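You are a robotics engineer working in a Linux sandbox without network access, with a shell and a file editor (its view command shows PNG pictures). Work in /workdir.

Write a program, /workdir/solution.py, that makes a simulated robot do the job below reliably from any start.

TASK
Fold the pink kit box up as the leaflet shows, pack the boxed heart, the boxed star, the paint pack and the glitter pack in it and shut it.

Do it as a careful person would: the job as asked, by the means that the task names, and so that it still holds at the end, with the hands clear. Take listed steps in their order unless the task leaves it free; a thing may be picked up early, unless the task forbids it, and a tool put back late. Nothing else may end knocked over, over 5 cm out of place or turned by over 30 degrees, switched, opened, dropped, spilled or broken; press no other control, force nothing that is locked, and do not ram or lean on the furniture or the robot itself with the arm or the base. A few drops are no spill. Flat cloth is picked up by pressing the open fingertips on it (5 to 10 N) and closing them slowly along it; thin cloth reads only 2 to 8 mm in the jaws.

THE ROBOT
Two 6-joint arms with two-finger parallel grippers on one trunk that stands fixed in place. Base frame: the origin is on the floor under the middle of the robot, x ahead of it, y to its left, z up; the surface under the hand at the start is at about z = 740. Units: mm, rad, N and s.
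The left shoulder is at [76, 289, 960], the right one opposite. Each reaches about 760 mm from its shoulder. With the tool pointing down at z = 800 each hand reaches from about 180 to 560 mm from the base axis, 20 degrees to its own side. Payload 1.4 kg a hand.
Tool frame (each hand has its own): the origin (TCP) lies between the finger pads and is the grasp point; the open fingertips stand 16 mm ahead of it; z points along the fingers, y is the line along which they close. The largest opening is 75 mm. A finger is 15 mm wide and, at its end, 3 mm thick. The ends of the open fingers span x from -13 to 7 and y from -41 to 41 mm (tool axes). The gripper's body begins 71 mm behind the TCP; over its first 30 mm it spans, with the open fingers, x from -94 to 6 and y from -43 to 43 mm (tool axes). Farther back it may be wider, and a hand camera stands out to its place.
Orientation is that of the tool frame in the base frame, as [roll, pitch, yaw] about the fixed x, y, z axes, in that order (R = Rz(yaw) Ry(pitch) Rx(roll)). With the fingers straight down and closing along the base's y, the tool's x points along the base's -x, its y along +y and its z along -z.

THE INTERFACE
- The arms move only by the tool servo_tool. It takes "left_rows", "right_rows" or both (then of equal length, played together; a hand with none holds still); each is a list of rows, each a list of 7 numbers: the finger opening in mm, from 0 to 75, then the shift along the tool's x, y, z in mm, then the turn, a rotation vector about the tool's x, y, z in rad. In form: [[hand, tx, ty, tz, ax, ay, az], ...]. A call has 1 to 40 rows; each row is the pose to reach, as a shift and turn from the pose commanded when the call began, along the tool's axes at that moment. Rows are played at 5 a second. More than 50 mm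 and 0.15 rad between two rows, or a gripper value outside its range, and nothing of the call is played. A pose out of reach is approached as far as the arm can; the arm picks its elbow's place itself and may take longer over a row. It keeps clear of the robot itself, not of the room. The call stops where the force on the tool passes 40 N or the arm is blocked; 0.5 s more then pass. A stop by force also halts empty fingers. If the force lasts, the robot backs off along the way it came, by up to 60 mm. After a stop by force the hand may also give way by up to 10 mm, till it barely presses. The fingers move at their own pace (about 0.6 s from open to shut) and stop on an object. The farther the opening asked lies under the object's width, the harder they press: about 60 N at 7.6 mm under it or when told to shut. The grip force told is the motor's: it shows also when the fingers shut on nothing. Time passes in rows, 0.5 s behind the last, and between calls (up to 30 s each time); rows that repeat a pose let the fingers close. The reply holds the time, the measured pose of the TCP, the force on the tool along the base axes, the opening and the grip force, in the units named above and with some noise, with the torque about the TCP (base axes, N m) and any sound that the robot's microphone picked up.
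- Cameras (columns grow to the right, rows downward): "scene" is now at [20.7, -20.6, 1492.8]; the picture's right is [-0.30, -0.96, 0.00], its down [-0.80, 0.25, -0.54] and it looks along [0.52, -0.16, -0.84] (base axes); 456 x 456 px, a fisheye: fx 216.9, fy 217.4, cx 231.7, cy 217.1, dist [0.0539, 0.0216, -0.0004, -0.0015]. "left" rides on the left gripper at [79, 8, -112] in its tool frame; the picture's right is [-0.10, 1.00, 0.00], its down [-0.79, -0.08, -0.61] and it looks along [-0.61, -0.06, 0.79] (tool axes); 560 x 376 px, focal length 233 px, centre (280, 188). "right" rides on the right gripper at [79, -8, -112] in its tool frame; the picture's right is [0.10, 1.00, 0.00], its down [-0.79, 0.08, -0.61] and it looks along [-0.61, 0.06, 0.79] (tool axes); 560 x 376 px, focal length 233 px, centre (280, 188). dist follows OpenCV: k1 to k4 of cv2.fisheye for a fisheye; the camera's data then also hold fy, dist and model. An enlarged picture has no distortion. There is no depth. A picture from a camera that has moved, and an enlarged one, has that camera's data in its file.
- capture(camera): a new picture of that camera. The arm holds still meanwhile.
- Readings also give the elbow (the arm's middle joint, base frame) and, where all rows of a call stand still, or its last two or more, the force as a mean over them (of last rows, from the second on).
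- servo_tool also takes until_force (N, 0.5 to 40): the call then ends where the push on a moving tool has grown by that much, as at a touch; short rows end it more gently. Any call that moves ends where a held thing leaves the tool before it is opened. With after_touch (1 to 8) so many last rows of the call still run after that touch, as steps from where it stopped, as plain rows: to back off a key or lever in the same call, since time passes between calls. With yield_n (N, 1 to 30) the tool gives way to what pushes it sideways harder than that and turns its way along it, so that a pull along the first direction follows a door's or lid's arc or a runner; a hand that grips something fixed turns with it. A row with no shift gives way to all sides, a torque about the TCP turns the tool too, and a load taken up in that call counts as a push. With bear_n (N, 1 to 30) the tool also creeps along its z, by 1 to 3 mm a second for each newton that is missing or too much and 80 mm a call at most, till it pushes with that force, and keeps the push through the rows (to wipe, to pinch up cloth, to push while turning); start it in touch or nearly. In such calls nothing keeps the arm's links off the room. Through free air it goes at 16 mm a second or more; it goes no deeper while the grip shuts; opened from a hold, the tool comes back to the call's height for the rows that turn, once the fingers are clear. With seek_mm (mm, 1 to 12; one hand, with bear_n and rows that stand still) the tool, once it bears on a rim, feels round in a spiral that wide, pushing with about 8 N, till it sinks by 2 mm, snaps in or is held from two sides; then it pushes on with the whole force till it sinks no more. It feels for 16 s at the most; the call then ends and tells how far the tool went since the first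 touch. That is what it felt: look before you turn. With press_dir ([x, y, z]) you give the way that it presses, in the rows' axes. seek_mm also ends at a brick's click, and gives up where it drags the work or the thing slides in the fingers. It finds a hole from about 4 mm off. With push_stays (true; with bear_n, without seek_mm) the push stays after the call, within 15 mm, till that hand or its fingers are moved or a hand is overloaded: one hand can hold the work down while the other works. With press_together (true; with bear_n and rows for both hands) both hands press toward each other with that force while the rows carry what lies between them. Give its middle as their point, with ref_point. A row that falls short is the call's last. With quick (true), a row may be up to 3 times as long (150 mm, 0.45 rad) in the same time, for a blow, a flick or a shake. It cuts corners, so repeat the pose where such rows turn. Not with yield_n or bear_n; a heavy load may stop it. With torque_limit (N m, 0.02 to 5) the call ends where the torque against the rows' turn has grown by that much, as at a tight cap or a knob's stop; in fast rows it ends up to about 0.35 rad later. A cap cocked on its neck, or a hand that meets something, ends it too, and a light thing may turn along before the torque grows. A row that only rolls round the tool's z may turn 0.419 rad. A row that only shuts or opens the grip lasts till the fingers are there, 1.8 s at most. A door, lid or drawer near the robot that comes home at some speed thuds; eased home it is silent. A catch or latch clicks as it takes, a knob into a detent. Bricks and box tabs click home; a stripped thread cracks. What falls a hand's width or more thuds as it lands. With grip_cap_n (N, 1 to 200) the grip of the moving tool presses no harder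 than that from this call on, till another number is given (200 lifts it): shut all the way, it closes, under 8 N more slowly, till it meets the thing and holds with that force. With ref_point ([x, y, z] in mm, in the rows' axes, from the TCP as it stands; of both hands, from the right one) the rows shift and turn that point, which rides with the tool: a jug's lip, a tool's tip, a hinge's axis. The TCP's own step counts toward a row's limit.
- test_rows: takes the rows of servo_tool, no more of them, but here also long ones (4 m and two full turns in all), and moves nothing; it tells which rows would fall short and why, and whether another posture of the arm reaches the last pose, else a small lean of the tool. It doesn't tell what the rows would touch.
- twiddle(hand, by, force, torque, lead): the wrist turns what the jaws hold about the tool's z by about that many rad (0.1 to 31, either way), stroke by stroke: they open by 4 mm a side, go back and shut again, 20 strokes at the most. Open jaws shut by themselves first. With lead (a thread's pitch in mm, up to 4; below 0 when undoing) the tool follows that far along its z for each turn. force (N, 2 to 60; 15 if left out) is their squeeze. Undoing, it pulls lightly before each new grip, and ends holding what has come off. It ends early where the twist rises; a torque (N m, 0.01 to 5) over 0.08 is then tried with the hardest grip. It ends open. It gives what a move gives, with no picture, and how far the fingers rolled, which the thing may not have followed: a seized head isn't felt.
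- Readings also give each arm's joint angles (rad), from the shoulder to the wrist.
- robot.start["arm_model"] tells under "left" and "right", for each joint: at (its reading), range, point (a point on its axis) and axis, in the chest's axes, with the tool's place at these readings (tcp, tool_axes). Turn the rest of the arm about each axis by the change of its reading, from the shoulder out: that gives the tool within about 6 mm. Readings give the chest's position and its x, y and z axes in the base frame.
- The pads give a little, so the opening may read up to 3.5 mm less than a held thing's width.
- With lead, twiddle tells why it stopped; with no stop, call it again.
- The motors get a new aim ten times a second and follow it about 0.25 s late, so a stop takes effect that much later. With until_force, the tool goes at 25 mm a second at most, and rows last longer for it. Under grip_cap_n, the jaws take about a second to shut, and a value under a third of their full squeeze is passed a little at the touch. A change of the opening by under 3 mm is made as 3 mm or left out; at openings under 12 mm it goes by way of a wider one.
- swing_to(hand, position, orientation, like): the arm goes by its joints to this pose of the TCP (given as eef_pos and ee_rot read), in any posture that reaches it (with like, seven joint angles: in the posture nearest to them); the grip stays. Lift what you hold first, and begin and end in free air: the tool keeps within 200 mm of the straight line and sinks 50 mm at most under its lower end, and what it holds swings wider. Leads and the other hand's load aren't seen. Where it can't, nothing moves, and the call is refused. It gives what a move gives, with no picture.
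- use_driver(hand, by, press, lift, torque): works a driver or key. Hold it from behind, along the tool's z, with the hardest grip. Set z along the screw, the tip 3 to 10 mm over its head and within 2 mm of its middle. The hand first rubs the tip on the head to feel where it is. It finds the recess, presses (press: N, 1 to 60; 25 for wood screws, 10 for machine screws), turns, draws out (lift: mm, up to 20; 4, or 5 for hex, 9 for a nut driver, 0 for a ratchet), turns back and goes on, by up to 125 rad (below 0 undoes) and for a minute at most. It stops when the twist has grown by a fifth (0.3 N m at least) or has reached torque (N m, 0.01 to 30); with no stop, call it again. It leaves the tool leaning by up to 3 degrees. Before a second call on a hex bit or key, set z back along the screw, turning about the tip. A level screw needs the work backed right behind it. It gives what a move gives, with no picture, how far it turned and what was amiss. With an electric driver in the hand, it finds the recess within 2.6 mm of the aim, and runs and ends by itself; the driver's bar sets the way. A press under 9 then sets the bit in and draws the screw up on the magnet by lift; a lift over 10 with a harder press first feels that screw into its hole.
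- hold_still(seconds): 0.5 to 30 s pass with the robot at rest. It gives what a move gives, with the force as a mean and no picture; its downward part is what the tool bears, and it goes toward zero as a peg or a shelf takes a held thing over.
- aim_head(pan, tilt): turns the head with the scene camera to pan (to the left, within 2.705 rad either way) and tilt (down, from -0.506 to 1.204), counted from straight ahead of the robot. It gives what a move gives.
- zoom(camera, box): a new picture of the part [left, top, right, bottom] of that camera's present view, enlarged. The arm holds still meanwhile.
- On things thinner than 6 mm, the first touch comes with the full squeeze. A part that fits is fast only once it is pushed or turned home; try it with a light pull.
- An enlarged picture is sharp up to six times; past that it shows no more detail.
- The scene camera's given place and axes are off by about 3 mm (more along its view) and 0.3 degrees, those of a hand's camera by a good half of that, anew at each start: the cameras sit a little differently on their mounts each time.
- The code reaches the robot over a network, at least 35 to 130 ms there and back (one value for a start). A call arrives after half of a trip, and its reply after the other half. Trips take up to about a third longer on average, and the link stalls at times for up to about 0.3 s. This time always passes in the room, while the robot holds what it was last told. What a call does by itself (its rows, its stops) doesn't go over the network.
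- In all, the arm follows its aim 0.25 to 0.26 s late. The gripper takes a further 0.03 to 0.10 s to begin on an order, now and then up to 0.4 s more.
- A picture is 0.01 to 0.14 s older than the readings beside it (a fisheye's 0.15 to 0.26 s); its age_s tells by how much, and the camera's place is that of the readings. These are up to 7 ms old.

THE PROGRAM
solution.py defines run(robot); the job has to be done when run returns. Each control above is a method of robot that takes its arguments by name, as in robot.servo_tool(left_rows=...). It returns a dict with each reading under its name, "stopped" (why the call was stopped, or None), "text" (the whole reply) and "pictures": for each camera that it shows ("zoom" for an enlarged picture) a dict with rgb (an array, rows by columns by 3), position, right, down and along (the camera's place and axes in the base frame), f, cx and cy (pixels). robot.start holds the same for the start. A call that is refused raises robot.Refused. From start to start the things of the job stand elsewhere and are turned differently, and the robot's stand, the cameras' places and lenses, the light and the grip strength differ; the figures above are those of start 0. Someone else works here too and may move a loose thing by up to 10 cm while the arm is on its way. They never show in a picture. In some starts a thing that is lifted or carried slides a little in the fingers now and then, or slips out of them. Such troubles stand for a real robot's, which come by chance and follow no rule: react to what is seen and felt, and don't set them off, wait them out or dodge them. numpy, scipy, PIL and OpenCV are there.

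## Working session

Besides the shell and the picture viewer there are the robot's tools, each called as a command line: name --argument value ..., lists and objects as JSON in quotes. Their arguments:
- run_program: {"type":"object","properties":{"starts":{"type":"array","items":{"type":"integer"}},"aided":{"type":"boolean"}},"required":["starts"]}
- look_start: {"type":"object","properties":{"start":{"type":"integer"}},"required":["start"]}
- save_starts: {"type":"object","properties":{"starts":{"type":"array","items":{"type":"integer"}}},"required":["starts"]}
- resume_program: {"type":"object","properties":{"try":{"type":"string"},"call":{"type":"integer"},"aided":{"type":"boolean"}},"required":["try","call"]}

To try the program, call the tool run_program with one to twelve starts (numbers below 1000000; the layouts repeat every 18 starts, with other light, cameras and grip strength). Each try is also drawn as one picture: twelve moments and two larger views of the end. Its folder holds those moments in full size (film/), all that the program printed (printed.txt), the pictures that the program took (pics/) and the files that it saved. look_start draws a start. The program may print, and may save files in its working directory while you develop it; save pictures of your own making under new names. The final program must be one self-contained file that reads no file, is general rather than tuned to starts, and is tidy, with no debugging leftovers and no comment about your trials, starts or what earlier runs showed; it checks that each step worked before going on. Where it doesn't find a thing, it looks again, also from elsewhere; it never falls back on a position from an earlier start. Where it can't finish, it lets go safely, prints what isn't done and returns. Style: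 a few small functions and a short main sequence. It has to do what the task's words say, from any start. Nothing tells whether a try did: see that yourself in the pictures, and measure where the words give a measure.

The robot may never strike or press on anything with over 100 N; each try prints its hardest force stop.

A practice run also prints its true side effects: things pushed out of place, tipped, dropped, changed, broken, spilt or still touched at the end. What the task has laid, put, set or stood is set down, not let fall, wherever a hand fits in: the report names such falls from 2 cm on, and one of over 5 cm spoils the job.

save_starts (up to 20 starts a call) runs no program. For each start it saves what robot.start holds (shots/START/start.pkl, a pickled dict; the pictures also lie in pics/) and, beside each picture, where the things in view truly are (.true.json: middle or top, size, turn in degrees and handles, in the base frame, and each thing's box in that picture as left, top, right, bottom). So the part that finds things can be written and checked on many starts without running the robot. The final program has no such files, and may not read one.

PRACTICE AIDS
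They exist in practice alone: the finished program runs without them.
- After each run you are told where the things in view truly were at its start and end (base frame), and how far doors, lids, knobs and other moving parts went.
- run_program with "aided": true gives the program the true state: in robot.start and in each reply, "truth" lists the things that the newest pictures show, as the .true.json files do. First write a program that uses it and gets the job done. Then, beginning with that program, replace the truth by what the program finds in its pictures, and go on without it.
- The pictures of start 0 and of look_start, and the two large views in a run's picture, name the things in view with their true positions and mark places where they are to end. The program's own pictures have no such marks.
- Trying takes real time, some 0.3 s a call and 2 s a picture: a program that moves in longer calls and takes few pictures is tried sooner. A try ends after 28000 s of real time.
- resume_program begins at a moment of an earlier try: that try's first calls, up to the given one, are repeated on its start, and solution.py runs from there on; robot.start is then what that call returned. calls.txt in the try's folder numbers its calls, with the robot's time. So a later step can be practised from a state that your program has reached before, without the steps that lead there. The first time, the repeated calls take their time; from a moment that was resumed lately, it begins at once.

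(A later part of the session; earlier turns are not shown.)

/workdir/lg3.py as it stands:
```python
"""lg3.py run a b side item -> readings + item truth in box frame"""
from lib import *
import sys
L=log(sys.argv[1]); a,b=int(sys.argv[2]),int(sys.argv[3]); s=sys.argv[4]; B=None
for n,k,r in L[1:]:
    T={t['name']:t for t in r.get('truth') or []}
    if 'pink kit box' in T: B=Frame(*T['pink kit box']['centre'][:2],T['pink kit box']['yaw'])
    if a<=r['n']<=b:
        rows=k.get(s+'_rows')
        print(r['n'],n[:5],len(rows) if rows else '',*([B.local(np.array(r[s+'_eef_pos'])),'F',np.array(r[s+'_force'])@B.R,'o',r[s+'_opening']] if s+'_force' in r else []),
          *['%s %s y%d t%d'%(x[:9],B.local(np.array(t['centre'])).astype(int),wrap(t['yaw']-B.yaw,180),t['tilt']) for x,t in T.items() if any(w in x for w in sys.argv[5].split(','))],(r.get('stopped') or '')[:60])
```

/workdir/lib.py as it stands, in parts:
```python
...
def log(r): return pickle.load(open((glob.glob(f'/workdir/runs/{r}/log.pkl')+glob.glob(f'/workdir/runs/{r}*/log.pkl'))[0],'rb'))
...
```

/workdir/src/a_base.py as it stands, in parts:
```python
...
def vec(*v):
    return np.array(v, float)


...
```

```bash
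cd /workdir; python3 lg3.py 051_start45 79 84 left star | cut -c1-150; cat > t26.py <<'E'
from lib import *
import re
rows=[]
for d in sorted(glob.glob('runs/048_*')+glob.glob('runs/051_*')):
    L={r['n']:(n,k,r) for n,k,r in log(d[5:])[1:]}
    for l in open(d+'/dev.txt'):
        m=re.match(r'\[(\d+)\] take (\w+ \w+) (\w+) \S+ tilt (\d+) \[ *(\S+) +(\S+?) *\]',l)
        if m:
            n=int(m[1]); t=[t for t in L[n][2]['truth'] if t['name']==m[2]]
            if not t: continue
            q=L[n-1][2][m[3]+'_joint angles']; e=vec(float(m[5]),float(m[6]))-t[0]['centre'][:2]
            rows.append((q[3],np.linalg.norm(e),q[4],int(m[4]),len(L[n-1][1][m[3]+'_rows']),d[5:]))
rows.sort()
for r in rows[:36]: print('%.2f e%.0f q5 %.2f t%d rows%d %s'%r,end=' | ')
print([r for r in rows[36:] if r[1]>9],len(rows))
E
python3 t26.py
```

```text
79 servo 20 [-194.8  247.9   78.9] F [ 1.   4.6 -0.2] o 74.9 boxed sta [-175  255    9] y64 t0 
80 captu  boxed sta [-167  259    8] y63 t0 
81 servo 3 [-192.4  245.1   63.2] F [-1.4 -1.   0.9] o 74.9 boxed sta [-131  282    8] y60 t0 
82 servo 4 [-189.3  249.3   37.2] F [-0.8 -1.7 -0.4] o 74.9 boxed sta [-131  282    8] y60 t0 
83 servo 3 [-189.4  248.3   25.4] F [0.6 1.6 2.6] o 74.9 boxed sta [-131  282    8] y60 t0 
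84 servo 4 [-191.   246.8   21. ] F [ 0.3  1.8 -0.1] o 74.9 boxed sta [-131  282    8] y60 t0 
0.27 e35 q5 1.27 t15 rows13 048_start35 | 0.28 e54 q5 1.29 t15 rows13 048_start35 | 0.30 e38 q5 0.98 t28 rows21 051_start45 | 0.31 e41 q5 0.87 t28 rows8 051_start45 | 0.33 e45 q5 0.97 t28 rows21 051_start45 | 0.34 e43 q5 0.98 t28 rows21 051_start45 | 0.35 e67 q5 1.24 t15 rows13 048_start35 | 0.35 e1 q5 1.25 t15 rows15 048_start31 | 0.35 e67 q5 1.24 t15 rows18 051_start35 | 0.35 e68 q5 1.24 t15 rows13 048_start35 | 0.36 e65 q5 1.23 t15 rows18 051_start35 | 0.36 e75 q5 1.24 t15 rows13 048_start35 | 0.37 e5 q5 1.25 t15 rows19 051_start49 | 0.38 e56 q5 1.21 t15 rows18 051_start35 | 0.38 e52 q5 1.20 t15 rows18 051_start35 | 0.39 e49 q5 1.19 t15 rows18 051_start35 | 0.42 e25 q5 0.93 t28 rows19 051_start45 | 0.44 e23 q5 1.18 t15 rows20 051_start45 | 0.63 e5 q5 1.14 t15 rows12 048_start31 | 0.67 e1 q5 1.13 t15 rows19 051_start49 | 0.71 e1 q5 0.97 t15 rows18 051_start52 | 0.72 e5 q5 1.06 t15 rows12 048_start20 | 0.75 e9 q5 1.04 t15 rows17 051_start38 | 0.76 e3 q5 0.79 t28 rows6 048_start35 | 0.83 e7 q5 1.33 t15 rows19 051_start24 | 0.85 e1 q5 1.03 t15 rows14 051_start37 | 0.85 e1 q5 1.03 t15 rows12 048_start1 | 0.87 e2 q5 1.08 t15 rows17 051_start15 | 0.89 e32 q5 0.72 t28 rows5 051_start45 | 0.93 e2 q5 1.10 t15 rows16 048_start28 | 0.94 e6 q5 0.99 t15 rows14 048_start15 | 0.94 e45 q5 0.94 t15 rows4 048_start35 | 0.97 e11 q5 0.98 t15 rows14 051_start37 | 0.98 e6 q5 0.98 t15 rows11 048_start25 | 0.99 e3 q5 0.97 t15 rows12 048_start1 | 1.04 e6 q5 0.99 t15 rows13 048_start24 | [(1.166, np.float64(10.652699188468583), 0.749, 15, 4, '048_start24'), (1.236, np.float64(38.215834414546066), 0.803, 15, 5, '048_start35'), (1.243, np.float64(42.14285230024188), 0.803, 15, 5, '048_start35'), (1.307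, np.float64(9.033825324855489), 0.745, 15, 12, '051_start48'), (1.33, np.float64(9.689685237405797), 0.674, 15, 4, '048_start24'), (1.428, np.float64(9.204890004774644), 0.695, 15, 10, '048_start32'), (1.491, np.float64(11.326517558367176), 0.607, 15, 11, '048_start24'), (1.646, np.float64(10.756393447619876), 0.55, 15, 9, '051_start24'), (1.649, np.float64(9.402127418834551), 0.555, 15, 9, '048_start25'), (1.765, np.float64(13.417153200288071), 0.461, 15, 9, '048_start35'), (1.934, np.float64(10.480458005259129), 0.613, 5, 7, '051_start24'), (2.124, np.float64(9.871676655968857), 0.394, 15, 7, '048_start25'), (2.136, np.float64(11.103603018840317), 0.403, 15, 7, '051_start39'), (2.218, np.float64(18.020543831971324), 0.595, 5, 15, '051_start24')] 167
```

```bash
cd /workdir; cat > t27.py <<'E'
from lib import *
import re,collections,sys
S=collections.defaultdict(list)
for d in sorted(glob.glob(f'runs/{sys.argv[1]}_*')):
    L={r['n']:(n,k,r) for n,k,r in log(d[5:])[1:]}; marks=[(0,'cal')]
    for l in open(d+'/dev.txt'):
        m=re.match(r"\[(\d+)\] (== cp \w+|pry \('\w+', -?1\)|pry flap|carry|ear \('\w+ ear', -?1\)|tip \w+|aside|packed\?)",l)
        if m: marks.append((int(m[1])-(2 if m[2][:3] in('ear','tip') else 0),m[2]))
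    for (a,name),(b,_) in zip(marks,marks[1:]+[(9999,0)]):
        q=[L[n][2][s+'_joint angles'][3] for n in range(a+1,min(b,max(L))+1) if L[n][0]=='servo_tool' for s in('left','right')]
        if q: S[name].append(min(q))
for k,v in S.items(): print(k,np.round(np.percentile(v,[0,25,50]),2).tolist())
E
python3 t27.py 051; grep -B1 -A9 "cp front" runs/051_start*/dev.txt | grep -A7 "pry ('wing', 1)" | grep -v "^--" | grep "landed\|bite\|look" | cut -c10-140
```

```text
cal [0.29, 0.79, 0.79]
aside [0.3, 0.6, 1.29]
carry [0.28, 0.93, 0.96]
pry ('side', 1) [0.28, 0.72, 0.79]
pry ('side', -1) [0.29, 0.74, 0.78]
ear ('front ear', 1) [1.5, 1.52, 1.53]
ear ('front ear', -1) [0.88, 0.98, 1.01]
ear ('back ear', 1) [1.51, 1.52, 1.56]
ear ('back ear', -1) [0.95, 0.98, 1.07]
tip front [1.54, 1.58, 1.59]
== cp ftip [1.28, 1.34, 1.35]
pry ('wing', 1) [1.64, 1.71, 1.75]
pry ('wing', -1) [1.34, 1.52, 1.58]
pry flap [1.61, 1.64, 1.66]
tip back [1.65, 1.67, 1.67]
packed? [0.98, 1.21, 1.33]
== cp packed [1.32, 1.35, 1.36]
start24/dev.txt-[335]    landed r aim [ 90.  178.3   0.9] is [ 88.4 176.    3.9] F [ 3.  -1.  14.4] o 74.2
start24/dev.txt-[336]   bite 55.0 71.3
start24/dev.txt-[342] look [376.8  -3.  178.1] q0.98 err [-4.2 -3.   0.1] RW -12/0
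start24/dev.txt-[345]    landed r aim [ 90.8 178.6   0.9] is [ 88.9 175.5   4.3] F [ 3.2 -0.2 15.5] o 74.5
start24/dev.txt-[346]   bite 55.0 71.3
start38/dev.txt-[310] look [379.8   7.5 178.4] q0.94 err [-2.2  1.5  0.4] FW 90/89 IW 10/90
start38/dev.txt-[313]    landed r aim [ 89.  177.5   0.9] is [ 87.6 174.2   3.3] F [-1.8 -1.6 15.9] o 74.8
start38/dev.txt-[314]   bite 55.0 63.8
start38/dev.txt-[320] look [380.2   8.  179. ] q0.97 err [-1.8  1.  -0. ] RW 20/24
start38/dev.txt-[323]    landed r aim [ 85.6 177.    4. ] is [ 82.5 175.3   6.3] F [ 2.4 -0.8 26.9] o 72.5
start39/dev.txt-[335] look [382.2  -2.8 179. ] q0.94 err [ 3.2 -0.8  0. ] FW 89/? IW 11/?
start39/dev.txt-[338]    landed r aim [ 89.8 177.7   0.9] is [ 88.1 174.9   6. ] F [ 2.7  0.6 14.6] o 74.3
start39/dev.txt-[339]   bite 55.0 64.5
start39/dev.txt-[345] look [382.2  -2.  179.2] q0.97 err [3.2 0.  0.2] RW 23/24
start39/dev.txt-[348]    landed r aim [ 85.6 177.    4. ] is [ 83.3 177.    8.5] F [ 5.5 -0.4 29.5] o 72.2
start48/dev.txt-[266] look [375.    1.2 176.4] q0.94 err [-6.  -0.8  0.4] FW 90/89 IW 10/?
start48/dev.txt-[269]    landed r aim [ 88.5 178.7   0.9] is [ 88.1 174.9   4.5] F [ 3.2  0.4 17.5] o 74.6
start48/dev.txt-[270]   bite 55.0 68.0
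start48/dev.txt-[276] look [375.    0.5 176.1] q0.97 err [-5.  -1.5  0.1] RW 24/24
start48/dev.txt-[279]    landed r aim [ 85.6 177.    4. ] is [ 83.3 176.1   8. ] F [ 4.   1.5 28.9] o 73.9
start49/dev.txt-[287] look [379.   -1.2 175.3] q0.95 err [-2.  -0.2  0.3] FW 88/? IW 12/?
start49/dev.txt-[290]    landed r aim [ 89.2 177.9   0.9] is [ 89.1 174.7   4.5] F [-0.5 -0.9 17. ] o 74.5
start49/dev.txt-[291]   bite 55.0 62.9
start49/dev.txt-[297] look [377.   -1.2 174.5] q0.98 err [ 0.  -0.2 -0.5] RW 24/26
start49/dev.txt-[300]    landed r aim [ 85.6 177.    4. ] is [ 84.1 176.5   7.5] F [ 4.2  0.  28.7] o 74.3
start52/dev.txt-[323] look [372.5  -2.2 177.6] q0.95 err [ 2.5 -1.2 -0.4] FW 88/89 IW 36/?
start52/dev.txt-[326]    landed r aim [ 88.9 177.3   0.9] is [ 88.3 176.    4.1] F [ 2.1 -0.3 15.3] o 73.8
start52/dev.txt-[327]   bite 55.0 61.2
start52/dev.txt-[333] look [372.   -1.8 177.4] q0.97 err [ 3.  -0.8 -0.6] RW 20/23
start52/dev.txt-[336]    landed r aim [ 85.6 177.    4. ] is [ 82.1 175.9   7.1] F [ 3.8  1.  25.9] o 73.8
```

```bash
cd /workdir; ls; wc -l src/*.py
```

```text
an.py
build.py
cal.pkl
cal0.py
cal1.py
ds.pkl
ds.py
e1.py
e2.py
e3.py
ed.py
final.py
fr.py
kin.py
lg.py
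lg2.py
lg3.py
lib.py
lib0.py
pics
rec.py
rect.py
runs
sheet.py
shots
solution.py
solution_048.py
src
src_old
src_v5
src_v6
st.py
start0
t10.py
t11.py
t12.py
t13.py
t14.py
t15.py
t16.py
t17.py
t18.py
t19.py
t2.py
t20.py
t21.py
t22.py
t23.py
t24.py
t25.py
t26.py
t27.py
t3.py
t4.py
t5.py
t6.py
t7.py
t8.py
t9.py
t_fit.py
todo
top.py
v
  168 src/a_base.py
  133 src/b_move.py
  111 src/c_box.py
  177 src/d_see.py
  118 src/d_true.py
   75 src/dev.py
  293 src/e_fold.py
  148 src/f_pack.py
   59 src/g_shut.py
  137 src/h_main.py
 1419 total
```

```bash
cd /workdir; cat src/a_base.py src/b_move.py src/c_box.py
```

```text
import re
from contextlib import suppress
from itertools import cycle, product, takewhile

import cv2
import numpy as np
from scipy.ndimage import map_coordinates
from scipy.spatial.transform import Rotation

TABLE = 740.0
CARD = 2.6
UP = np.array([0.0, 0.0, 1.0])
TIP = np.array([2.0, 0.0, 16.0])
JOINTS = [0, 1, 3, 4, 5, 6]
STIFF = np.array([72, 72, 72, 10, 10, 10.0])
SAG = np.radians([0, 0.07, 0.17, 0.6, 0.5, 0])
FREE = np.zeros(6)
BULGES = np.array([[95, 0, -128], [-94, 0, -100], [-44, 0, -220], [0, 43, -60], [0, -43, -60]])


class Failed(Exception):
    """A step that could not be done."""


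def vec(*v):
    return np.array(v, float)


def unit(v):
    return np.asarray(v, float) / np.linalg.norm(v)


def turn(v):
    return cv2.Rodrigues(np.asarray(v, float))[0]


def spin(degrees):
    return turn(np.radians(degrees) * UP)


def bearing(v):
    return np.degrees(np.arctan2(v[1], v[0]))


def wrap(angle, period=360):
    return (angle + period / 2) % period - period / 2


def rotvec(R):
    return Rotation.from_matrix(R).as_rotvec()


def cross(a, b):
    return np.array([a[1] * b[2] - a[2] * b[1], a[2] * b[0] - a[0] * b[2], a[0] * b[1] - a[1] * b[0]])


def shove(force, at=(0, 0, 0)):
    """A push: a force and its torque, when it acts so far from the middle of the fingertips."""
    return np.r_[force, cross(at, force)]


def attitude(yaw, lean=0.0, toward=0.0):
    """Tool axes: fingers down and turned by yaw, then leant so that they point toward a bearing (degrees)."""
    t = np.radians(toward)
    tilt = turn(np.radians(lean) * vec(np.sin(t), -np.cos(t), 0))
    return tilt @ spin(yaw) @ np.diag([-1.0, 1.0, -1.0])


def tilted(R, degrees):
    """The tool turned about the line along which its fingers close."""
    return R @ turn(vec(0, -np.radians(degrees), 0))


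class Arm:
    """One arm: its kinematics, the errors of its readings and the pose last commanded."""

    def __init__(self, start, side):
        model = start["arm_model"][side]
        chest = np.array(start["chest position"])
        self.side, self.sign = side, 1 if side == "left" else -1
        self.home = np.array(model["at"])[JOINTS]
        self.limits = np.array(model["range"])[JOINTS]
        self.limits[2, 0] += 0.2  # a straight elbow follows badly
        self.points = np.array(model["point"])[JOINTS] + chest
        self.axes = [unit(a) for a in np.array(model["axis"])[JOINTS]]
        self.tcp = np.array(model["tcp"]) + chest
        self.tool = Rotation.from_matrix(np.array(model["tool_axes"]).T).as_matrix()
        self.errors = np.zeros(12)
        self.read(start)
        self.resync()
        self.grip = min(75.0, self.opening)

    def read(self, reply):
        self.q = np.array(reply[self.side + "_joint angles"])[JOINTS]
        self.seen = (np.array(reply[self.side + "_eef_pos"]),
                     Rotation.from_euler("xyz", reply[self.side + "_ee_rot"]).as_matrix())
        self.opening = reply[self.side + "_opening"]
        self.squeeze = reply[self.side + "_grip_force"]
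        self.force = np.array(reply[self.side + "_force"])

    def resync(self):
        """Take the pose that was reached as the commanded one."""
        self.told, self.q_told, self.push, self.adrift = self.seen, self.q, FREE, True
        self.aim = self.where()

    def chain(self, q):
        """TCP, tool axes, joint points and joint axes at these joint angles."""
        R, t, points, axes = np.eye(3), np.zeros(3), [], []
        for axis, point, angle in zip(self.axes, self.points, q - self.home):
            points.append(R @ point + t)
            axes.append(R @ axis)
            Q = turn(axis * angle)
            t, R = t + R @ (point - Q @ point), R @ Q
        return R @ self.tcp + t, R @ self.tool, np.array(points), np.array(axes)

    def bent(self, q):
        """The chain as it truly stands, with gravity's sag and the calibrated errors."""
        p, R, P, A = self.chain(q)
        masses = [(1, 1.3, (P[1] + P[2]) / 2), (2, 1.0, (P[2] + P[3]) / 2), (3, 0.7, P[4]),
                  (5, 0.8, p + R @ vec(-44, 0, -90))]
        load = [9.8e-3 * A[j] @ cross(UP, sum(m * (c - P[j]) for link, m, c in masses if link >= j))
                for j in range(6)]
        p, R, P, A = self.chain(q + self.errors[:6] + SAG * load)
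        return p + self.errors[6:9], R, P + self.errors[6:9], A

    def where(self):
        """True place of the fingertips and true tool axes."""
        p, R = self.bent(self.q - SAG * STIFF * (self.q_told - self.q))[:2]
        return p + R @ TIP, R

    def pushing(self, q, push):
        """The joint angles to command so that the fingertips, held at q, give this push."""
        p, R, P, A = self.bent(q)
        levers = np.cross(A, p + R @ TIP - P)
        ahead = (1 / STIFF + SAG) * (levers @ push[:3] + A @ push[3:]) / 1000
        ahead /= max(1, np.linalg.norm(ahead @ levers) / 104)
        return np.clip(q + ahead, self.limits[:, 0] + 0.02, self.limits[:, 1] - 0.02)

    def solve(self, tip, R, q):
        """Joint readings that truly give this pose, and the miss in mm and degrees: the tool's attitude gives way first."""
        low, high = self.limits[:, 0] + 0.04, self.limits[:, 1] - 0.04
        for _ in range(40):
            p, S, P, A = self.bent(q)
            p = p + S @ TIP
            miss = np.r_[tip - p, 15 * rotvec(R @ S.T)]
            J = np.vstack([np.cross(A, p - P).T, 15 * A.T])
            for _ in range(3):
                step = np.linalg.solve(J.T @ J + (3 + 20 * np.linalg.norm(miss)) * np.eye(6), J.T @ miss)
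                J[:, ((q <= low) & (step < 0)) | ((q >= high) & (step > 0))] = 0
            q = np.clip(q + step / max(1, np.abs(step).max() / 0.3), low, high)
            if np.abs(step).max() < 3e-4:
                break
        return q, np.linalg.norm(miss[:3]), np.degrees(np.linalg.norm(miss[3:]) / 15)

    def strain(self, poses):
        """How badly these poses suit the arm: degrees that the tool gives way, plus any lack of room at the trunk."""
        q, worst = vec(0, 0.8, 1.4, 0.9, 1.57, 0), 0
        for tip, R, *_ in poses:
            q, miss, askew = self.solve(tip, R, q)
            hand = tip + BULGES @ R.T
            crowded = np.minimum(190 - hand[:, 0], 920 - hand[:, 2]).max()
            worst = max(worst, askew + 10 * miss + max(0, crowded))
        return worst

    def heading(self, point, yaw):
        """Of the two yaws that close the fingers along the same line, the one that suits the wrist."""
        ahead = bearing(point - self.points[0])
        return ahead + wrap(yaw - ahead, 180)


def between(a, b, step, swing=0.125):
    """Poses (tip, axes, opening, push) from a to b, in rows no longer than step."""
    w = rotvec(a[1].T @ b[1])
    n = int(max(1, np.ceil(np.linalg.norm(b[0] - a[0]) / step), np.ceil(np.linalg.norm(w) / swing),
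                np.ceil(np.linalg.norm(b[3][:3] - a[3][:3]) / 4)))
    return [(a[0] + (b[0] - a[0]) * t, a[1] @ turn(w * t), b[2], a[3] + (b[3] - a[3]) * t)
            for t in np.arange(1, n + 1) / n]


def evened(paths):
    n = max(map(len, paths.values()))
    return {arm: rows + rows[-1:] * (n - len(rows)) for arm, rows in paths.items()}


class Rig:
    """The robot with its two calibrated arms."""

    def __init__(self, robot):
        self.robot = robot
        self.left, self.right = Arm(robot.start, "left"), Arm(robot.start, "right")
        self.arms = (self.left, self.right)
        self.clicks, self.head = 0, None

    def path(self, arm, stops, step):
        """Rows (tip, axes, opening, push, joint angles) through the stops; None in a stop keeps the last value."""
        last, poses = (*arm.aim, arm.grip, arm.push), []
        for stop in stops:
            if len(stop) == 3 and stop[0] is None and stop[1] is None:
                poses += [last] * 2
            poses += between(last, [old if new is None else new for old, new in zip(last, (*stop, None, None, None))], step)
            last = poses[-1]
        q, told, rows = arm.q, arm.q_told, []
        for tip, R, grip, push in poses:
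            q, miss, askew = arm.solve(tip, R, q)
            if miss > 3 or askew > 45:
                raise Failed(f"the {arm.side} hand does not reach {tip.round()}")
            goal = arm.pushing(q, push)
            (p0, R0), (p1, R1) = arm.chain(told)[:2], arm.chain(goal)[:2]
            n = 1 + int(max(np.linalg.norm(p1 - p0) / 44, np.linalg.norm(rotvec(R0.T @ R1)) / 0.135,
                            abs(goal[2] - told[2]) / 0.14))
            rows += [(tip, R, grip, push, told + (goal - told) * k / n) for k in range(1, n + 1)]
            told = goal
        return rows

    def send(self, paths, **options):
        call = {}
        for arm, rows in paths.items():
            p0, R0 = arm.told
            call[arm.side + "_rows"] = out = []
            for tip, R, grip, push, q in rows:
                p, S = arm.chain(q)[:2]
                out.append([float(v) for v in (grip, *(R0.T @ (p - p0)), *rotvec(R0.T @ S))])
        try:
            reply = self.robot.servo_tool(**call, **options)
        except self.robot.Refused as refusal:
            raise Failed(f"a move was refused: {refusal}")
        for arm, rows in paths.items():
            tip, R, arm.grip, arm.push, arm.q_told = rows[-1]
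            arm.told, arm.aim = arm.chain(arm.q_told)[:2], (tip, R)
        self.clicks += reply["text"].count("click")
        for arm in self.arms:
            arm.read(reply)
        return reply

    def play(self, paths, **options):
        """Plays the rows. After a jolt to a pressing hand or a snap in the jaws, both hands take up their work again."""
        for _ in range(6):
            paths = evened(paths)
            while True:
                reply = self.send({arm: rows[:40] for arm, rows in paths.items()}, **options)
                if reply["stopped"] or "out of reach" in reply["text"]:
                    break
                paths = {arm: rows[40:] for arm, rows in paths.items()}
                if not any(paths.values()):
                    return
            jolt = re.search(r"row (\d+) \((\w+) hand\): the (force|held thing)", reply["stopped"] or "")
            done = max(0, int(jolt[1]) - 2) if jolt else 0
            left = {arm: paths[arm][done:] if arm in paths else [(*arm.aim, arm.grip, arm.push)] for arm in self.arms}
            for arm in self.arms if reply["stopped"] else paths:
                arm.resync()
            if not jolt or jolt[3] == "force" and not left[getattr(self, jolt[2])][0][3].any():
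                break
            again = evened({arm: self.path(arm, [left[arm][0][:4]], 10) for arm in self.arms})
            paths = {arm: again[arm] + left[arm][1:] for arm in self.arms}
        raise Failed("a move was stopped: " + (reply["stopped"] or "out of reach"))

    def anchor(self, arm):
        """After a stop the commanded pose is only roughly known: an absolute move in free air sets it again."""
        if arm.adrift:
            p, R = arm.told
            reply = self.robot.swing_to(hand=arm.side, position=p.tolist(), like=np.insert(arm.q_told, 2, 0).tolist(),
                                        orientation=Rotation.from_matrix(R).as_euler("xyz").tolist())
            arm.read(reply)
            arm.adrift = False

    def wait(self, seconds):
        self.clicks += self.robot.hold_still(seconds=seconds)["text"].count("click")

    def go(self, arm, *stops, step=35, **options):
        self.play({arm: self.path(arm, stops, step)}, **options)

    def track(self, arm, *stops, trim=FREE[:3]):
        """Goes from stop to stop, each time making up for what the soft joints fell short; gives the last correction."""
        for tip, *rest in stops:
            self.go(arm, (tip + trim, *rest), step=8)
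            trim = np.clip(trim + 0.8 * (tip - arm.where()[0]), -14, 14)
        return trim

    def lift_off(self, arm, height=70):
        """Lifts a pressing hand without dragging the card."""
        tip = vec(*arm.where()[0][:2], arm.aim[0][2])
        self.go(arm, (tip,), (None, None, None, FREE), (tip + height * UP,))

    def let_go(self):
        """Eases off and opens both hands where they are."""
        for arm in self.arms:
            with suppress(Failed):
                self.go(arm, (*arm.where(), None, FREE), (None, None, min(75, arm.opening + 20)), grip_cap_n=200)

    def park(self):
        """Takes both hands up and out of the head's view."""
        paths = {}
        for arm in self.arms:
            tip, spot = arm.aim[0], vec(280, 350 * arm.sign, TABLE + 240)
            if np.linalg.norm(tip - spot) > 1:
                rise = [(vec(*tip[:2], TABLE + 110), None, None, FREE), (None,), (None,)] if tip[2] < TABLE + 110 else []
                paths[arm] = self.path(arm, [*rise, (spot, attitude(0), None, FREE)], 40)
        if paths:
            self.play(paths)
        for arm in self.arms:
            self.anchor(arm)


def mirrored(half):
    return [(-half[0][0], half[0][1]), *half, *[(-x, y) for x, y in half[:0:-1]]]


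# The flat blank: each panel's parent and outline. The first edge is its crease. Side 1 is at +x, side -1 mirrors it.
PANELS = {
    "base": (None, mirrored([(86.5, -61.5), (86.5, 61.5)])),
    "front wall": ("base", mirrored([(87.5, -61.5), (87.5, -107)])),
    "wall top": ("front wall", mirrored([(83.5, -107), (83.5, -113.5)])),
    "inner wall": ("wall top", mirrored([(83.2, -113.5), (81, -156), (65.5, -156), (63, -159.3), (33, -159.3), (30, -156)])),
    "back wall": ("base", mirrored([(87.5, 61.5), (87.5, 107.5)])),
    "lid": ("back wall", mirrored([(83, 107.5), (83, 221)])),
    "flap": ("lid", mirrored([(77.5, 221), (65, 257.5)])),
}
for _s in (1, -1):
    for _name, _parent, _outline in (
            ("side", "base", [(86.5, -58.5), (86.5, 58.5), (131.5, 58.5), (131.5, -58.5)]),
            ("front ear", ("side", _s), [(90, -58.5), (129.5, -58.5), (129.5, -97), (119, -116), (90, -116)]),
            ("back ear", ("side", _s), [(90, 58.5), (129.5, 58.5), (129.5, 91.5), (119, 111.5), (90, 111.5)]),
            ("wing", "lid", [(83, 114), (83, 214), (118.5, 200.5), (118.5, 154), (104.5, 128.5), (96, 119.5), (89, 115.5)])):
        PANELS[_name, _s] = _parent, [(_s * x, y) for x, y in _outline]
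BLANK = [[(0, 257.5), (65, 257.5), (77.5, 221), (82.5, 221), (83, 214), (118.5, 200.5), (118.5, 154),
          (104.5, 128.5), (96, 119.5), (89, 115.5)],
         [(90, 111.5), (119, 111.5), (129.5, 91.5), (129.5, 59), (131.5, 58.5), (131.5, -58.5), (129.5, -59),
          (129.5, -97), (119, -116), (90, -116)],
         [(83.2, -116), (81, -156), (65.5, -156), (63, -159.3), (33, -159.3), (30, -156), (0, -156)]]


class Frame:
    """A place on the table. For the box, x points to a side, y toward the lid and z up from the table."""

    def __init__(self, x, y, yaw):
        self.pose = dict(x=x, y=y, yaw=yaw)

    origin = property(lambda self: vec(self.pose["x"], self.pose["y"], TABLE))
    yaw = property(lambda self: self.pose["yaw"])
    R = property(lambda self: spin(self.yaw))

    def at(self, *p):
        return self.origin + self.R @ vec(*p)

    def local(self, p):
        return (p - self.origin) @ self.R


WORK = Frame(385, 0, 180)


def hinged(outline):
    """A panel's corners, a point on its crease and the way that the panel lies from there."""
    corners = np.array([(x, y, CARD / 2) for x, y in outline])
    out = unit(cross(corners[1] - corners[0], UP))
    return corners, corners[0], out * np.sign(out @ (corners[2] - corners[0]))


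HINGED = {part: hinged(outline) for part, (_, outline) in PANELS.items()}


class Box(Frame):
    """The kit box: its place, how far each panel is folded (in degrees) and the items that go in it."""
    swing = 0.4

    def __init__(self, x=385, y=0, yaw=0):
        super().__init__(x, y, yaw)
        self.pose.update(dict.fromkeys(PANELS, 0.0))
        self.kit = [Item(*entry) for entry in KIT]

    def faces(self, eye):
        """What the eye sees, from the bottom up: polygons that count 1 for a pink face and 0 for a cut edge."""
        placed, slabs = {None: (self.R, self.origin)}, []
        for part, (parent, _) in PANELS.items():
            corners, point, out = HINGED[part]
            R, t = placed[parent]
            Q = turn(np.radians(self.pose[part]) * cross(out, UP))
            placed[part] = R, t = R @ Q, t + R @ (point - Q @ point)
            middle = corners @ R.T + t
            skin = R[:, 2] * np.copysign(CARD / 2, R[:, 2] @ (eye - middle[0]))
            slabs.append((middle + skin, middle - skin))
        for near, far in sorted(slabs, key=lambda slab: round(slab[0][:, 2].mean() / 4)):
            if near[:, 2].max() > TABLE + 8:
                yield np.r_[near[1:], near[:1], far[:1], far[:0:-1]], 0
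            yield near, 1


class Item(Frame):
    """A block to pack: its size, key and mean tint, its place in the box and the way the fingers are turned to put it there."""
    swing = 2

    def __init__(self, name, size, key, mean, place, across, label=()):
        super().__init__(0, 0, 0)
        self.name, self.size, self.key, self.mean = name, vec(*size), key, vec(*mean)
        self.place, self.across, self.label, self.packed = vec(*place), across, label, False

    def corners(self):
        return self.origin + (np.array(list(product((-0.5, 0.5), (-0.5, 0.5), (0, 1)))) * self.size) @ self.R.T

    def faces(self, eye):
        """The block's faces, and with more weight the vivid label of a pale one."""
        corners = self.corners()
        for face in ([1, 3, 7, 5], [0, 1, 3, 2], [4, 5, 7, 6], [0, 1, 5, 4], [2, 3, 7, 6]):
            yield corners[face], 1
        if self.label:
            yield np.array([self.at(x, y, self.size[2]) for x, y in self.label]), 3


KIT = (("paint pack", (75, 26, 17), (-0.85, 0.9), (-0.45, 0.46), (-26, -21), 0),
       ("glitter pack", (40, 26, 17), (-1.17, -0.24), (-0.58, -0.16), (44, -21), 0),
       ("boxed heart", (56, 46, 17), (0.93, 1.33), (0.25, 0.68), (-35, 28), 90, mirrored([(24.5, -9), (24.5, 19)])),
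       ("boxed star", (56, 46, 17), (-0.85, 0.9), (-0.21, 0.07), (35, 28), 90))
```

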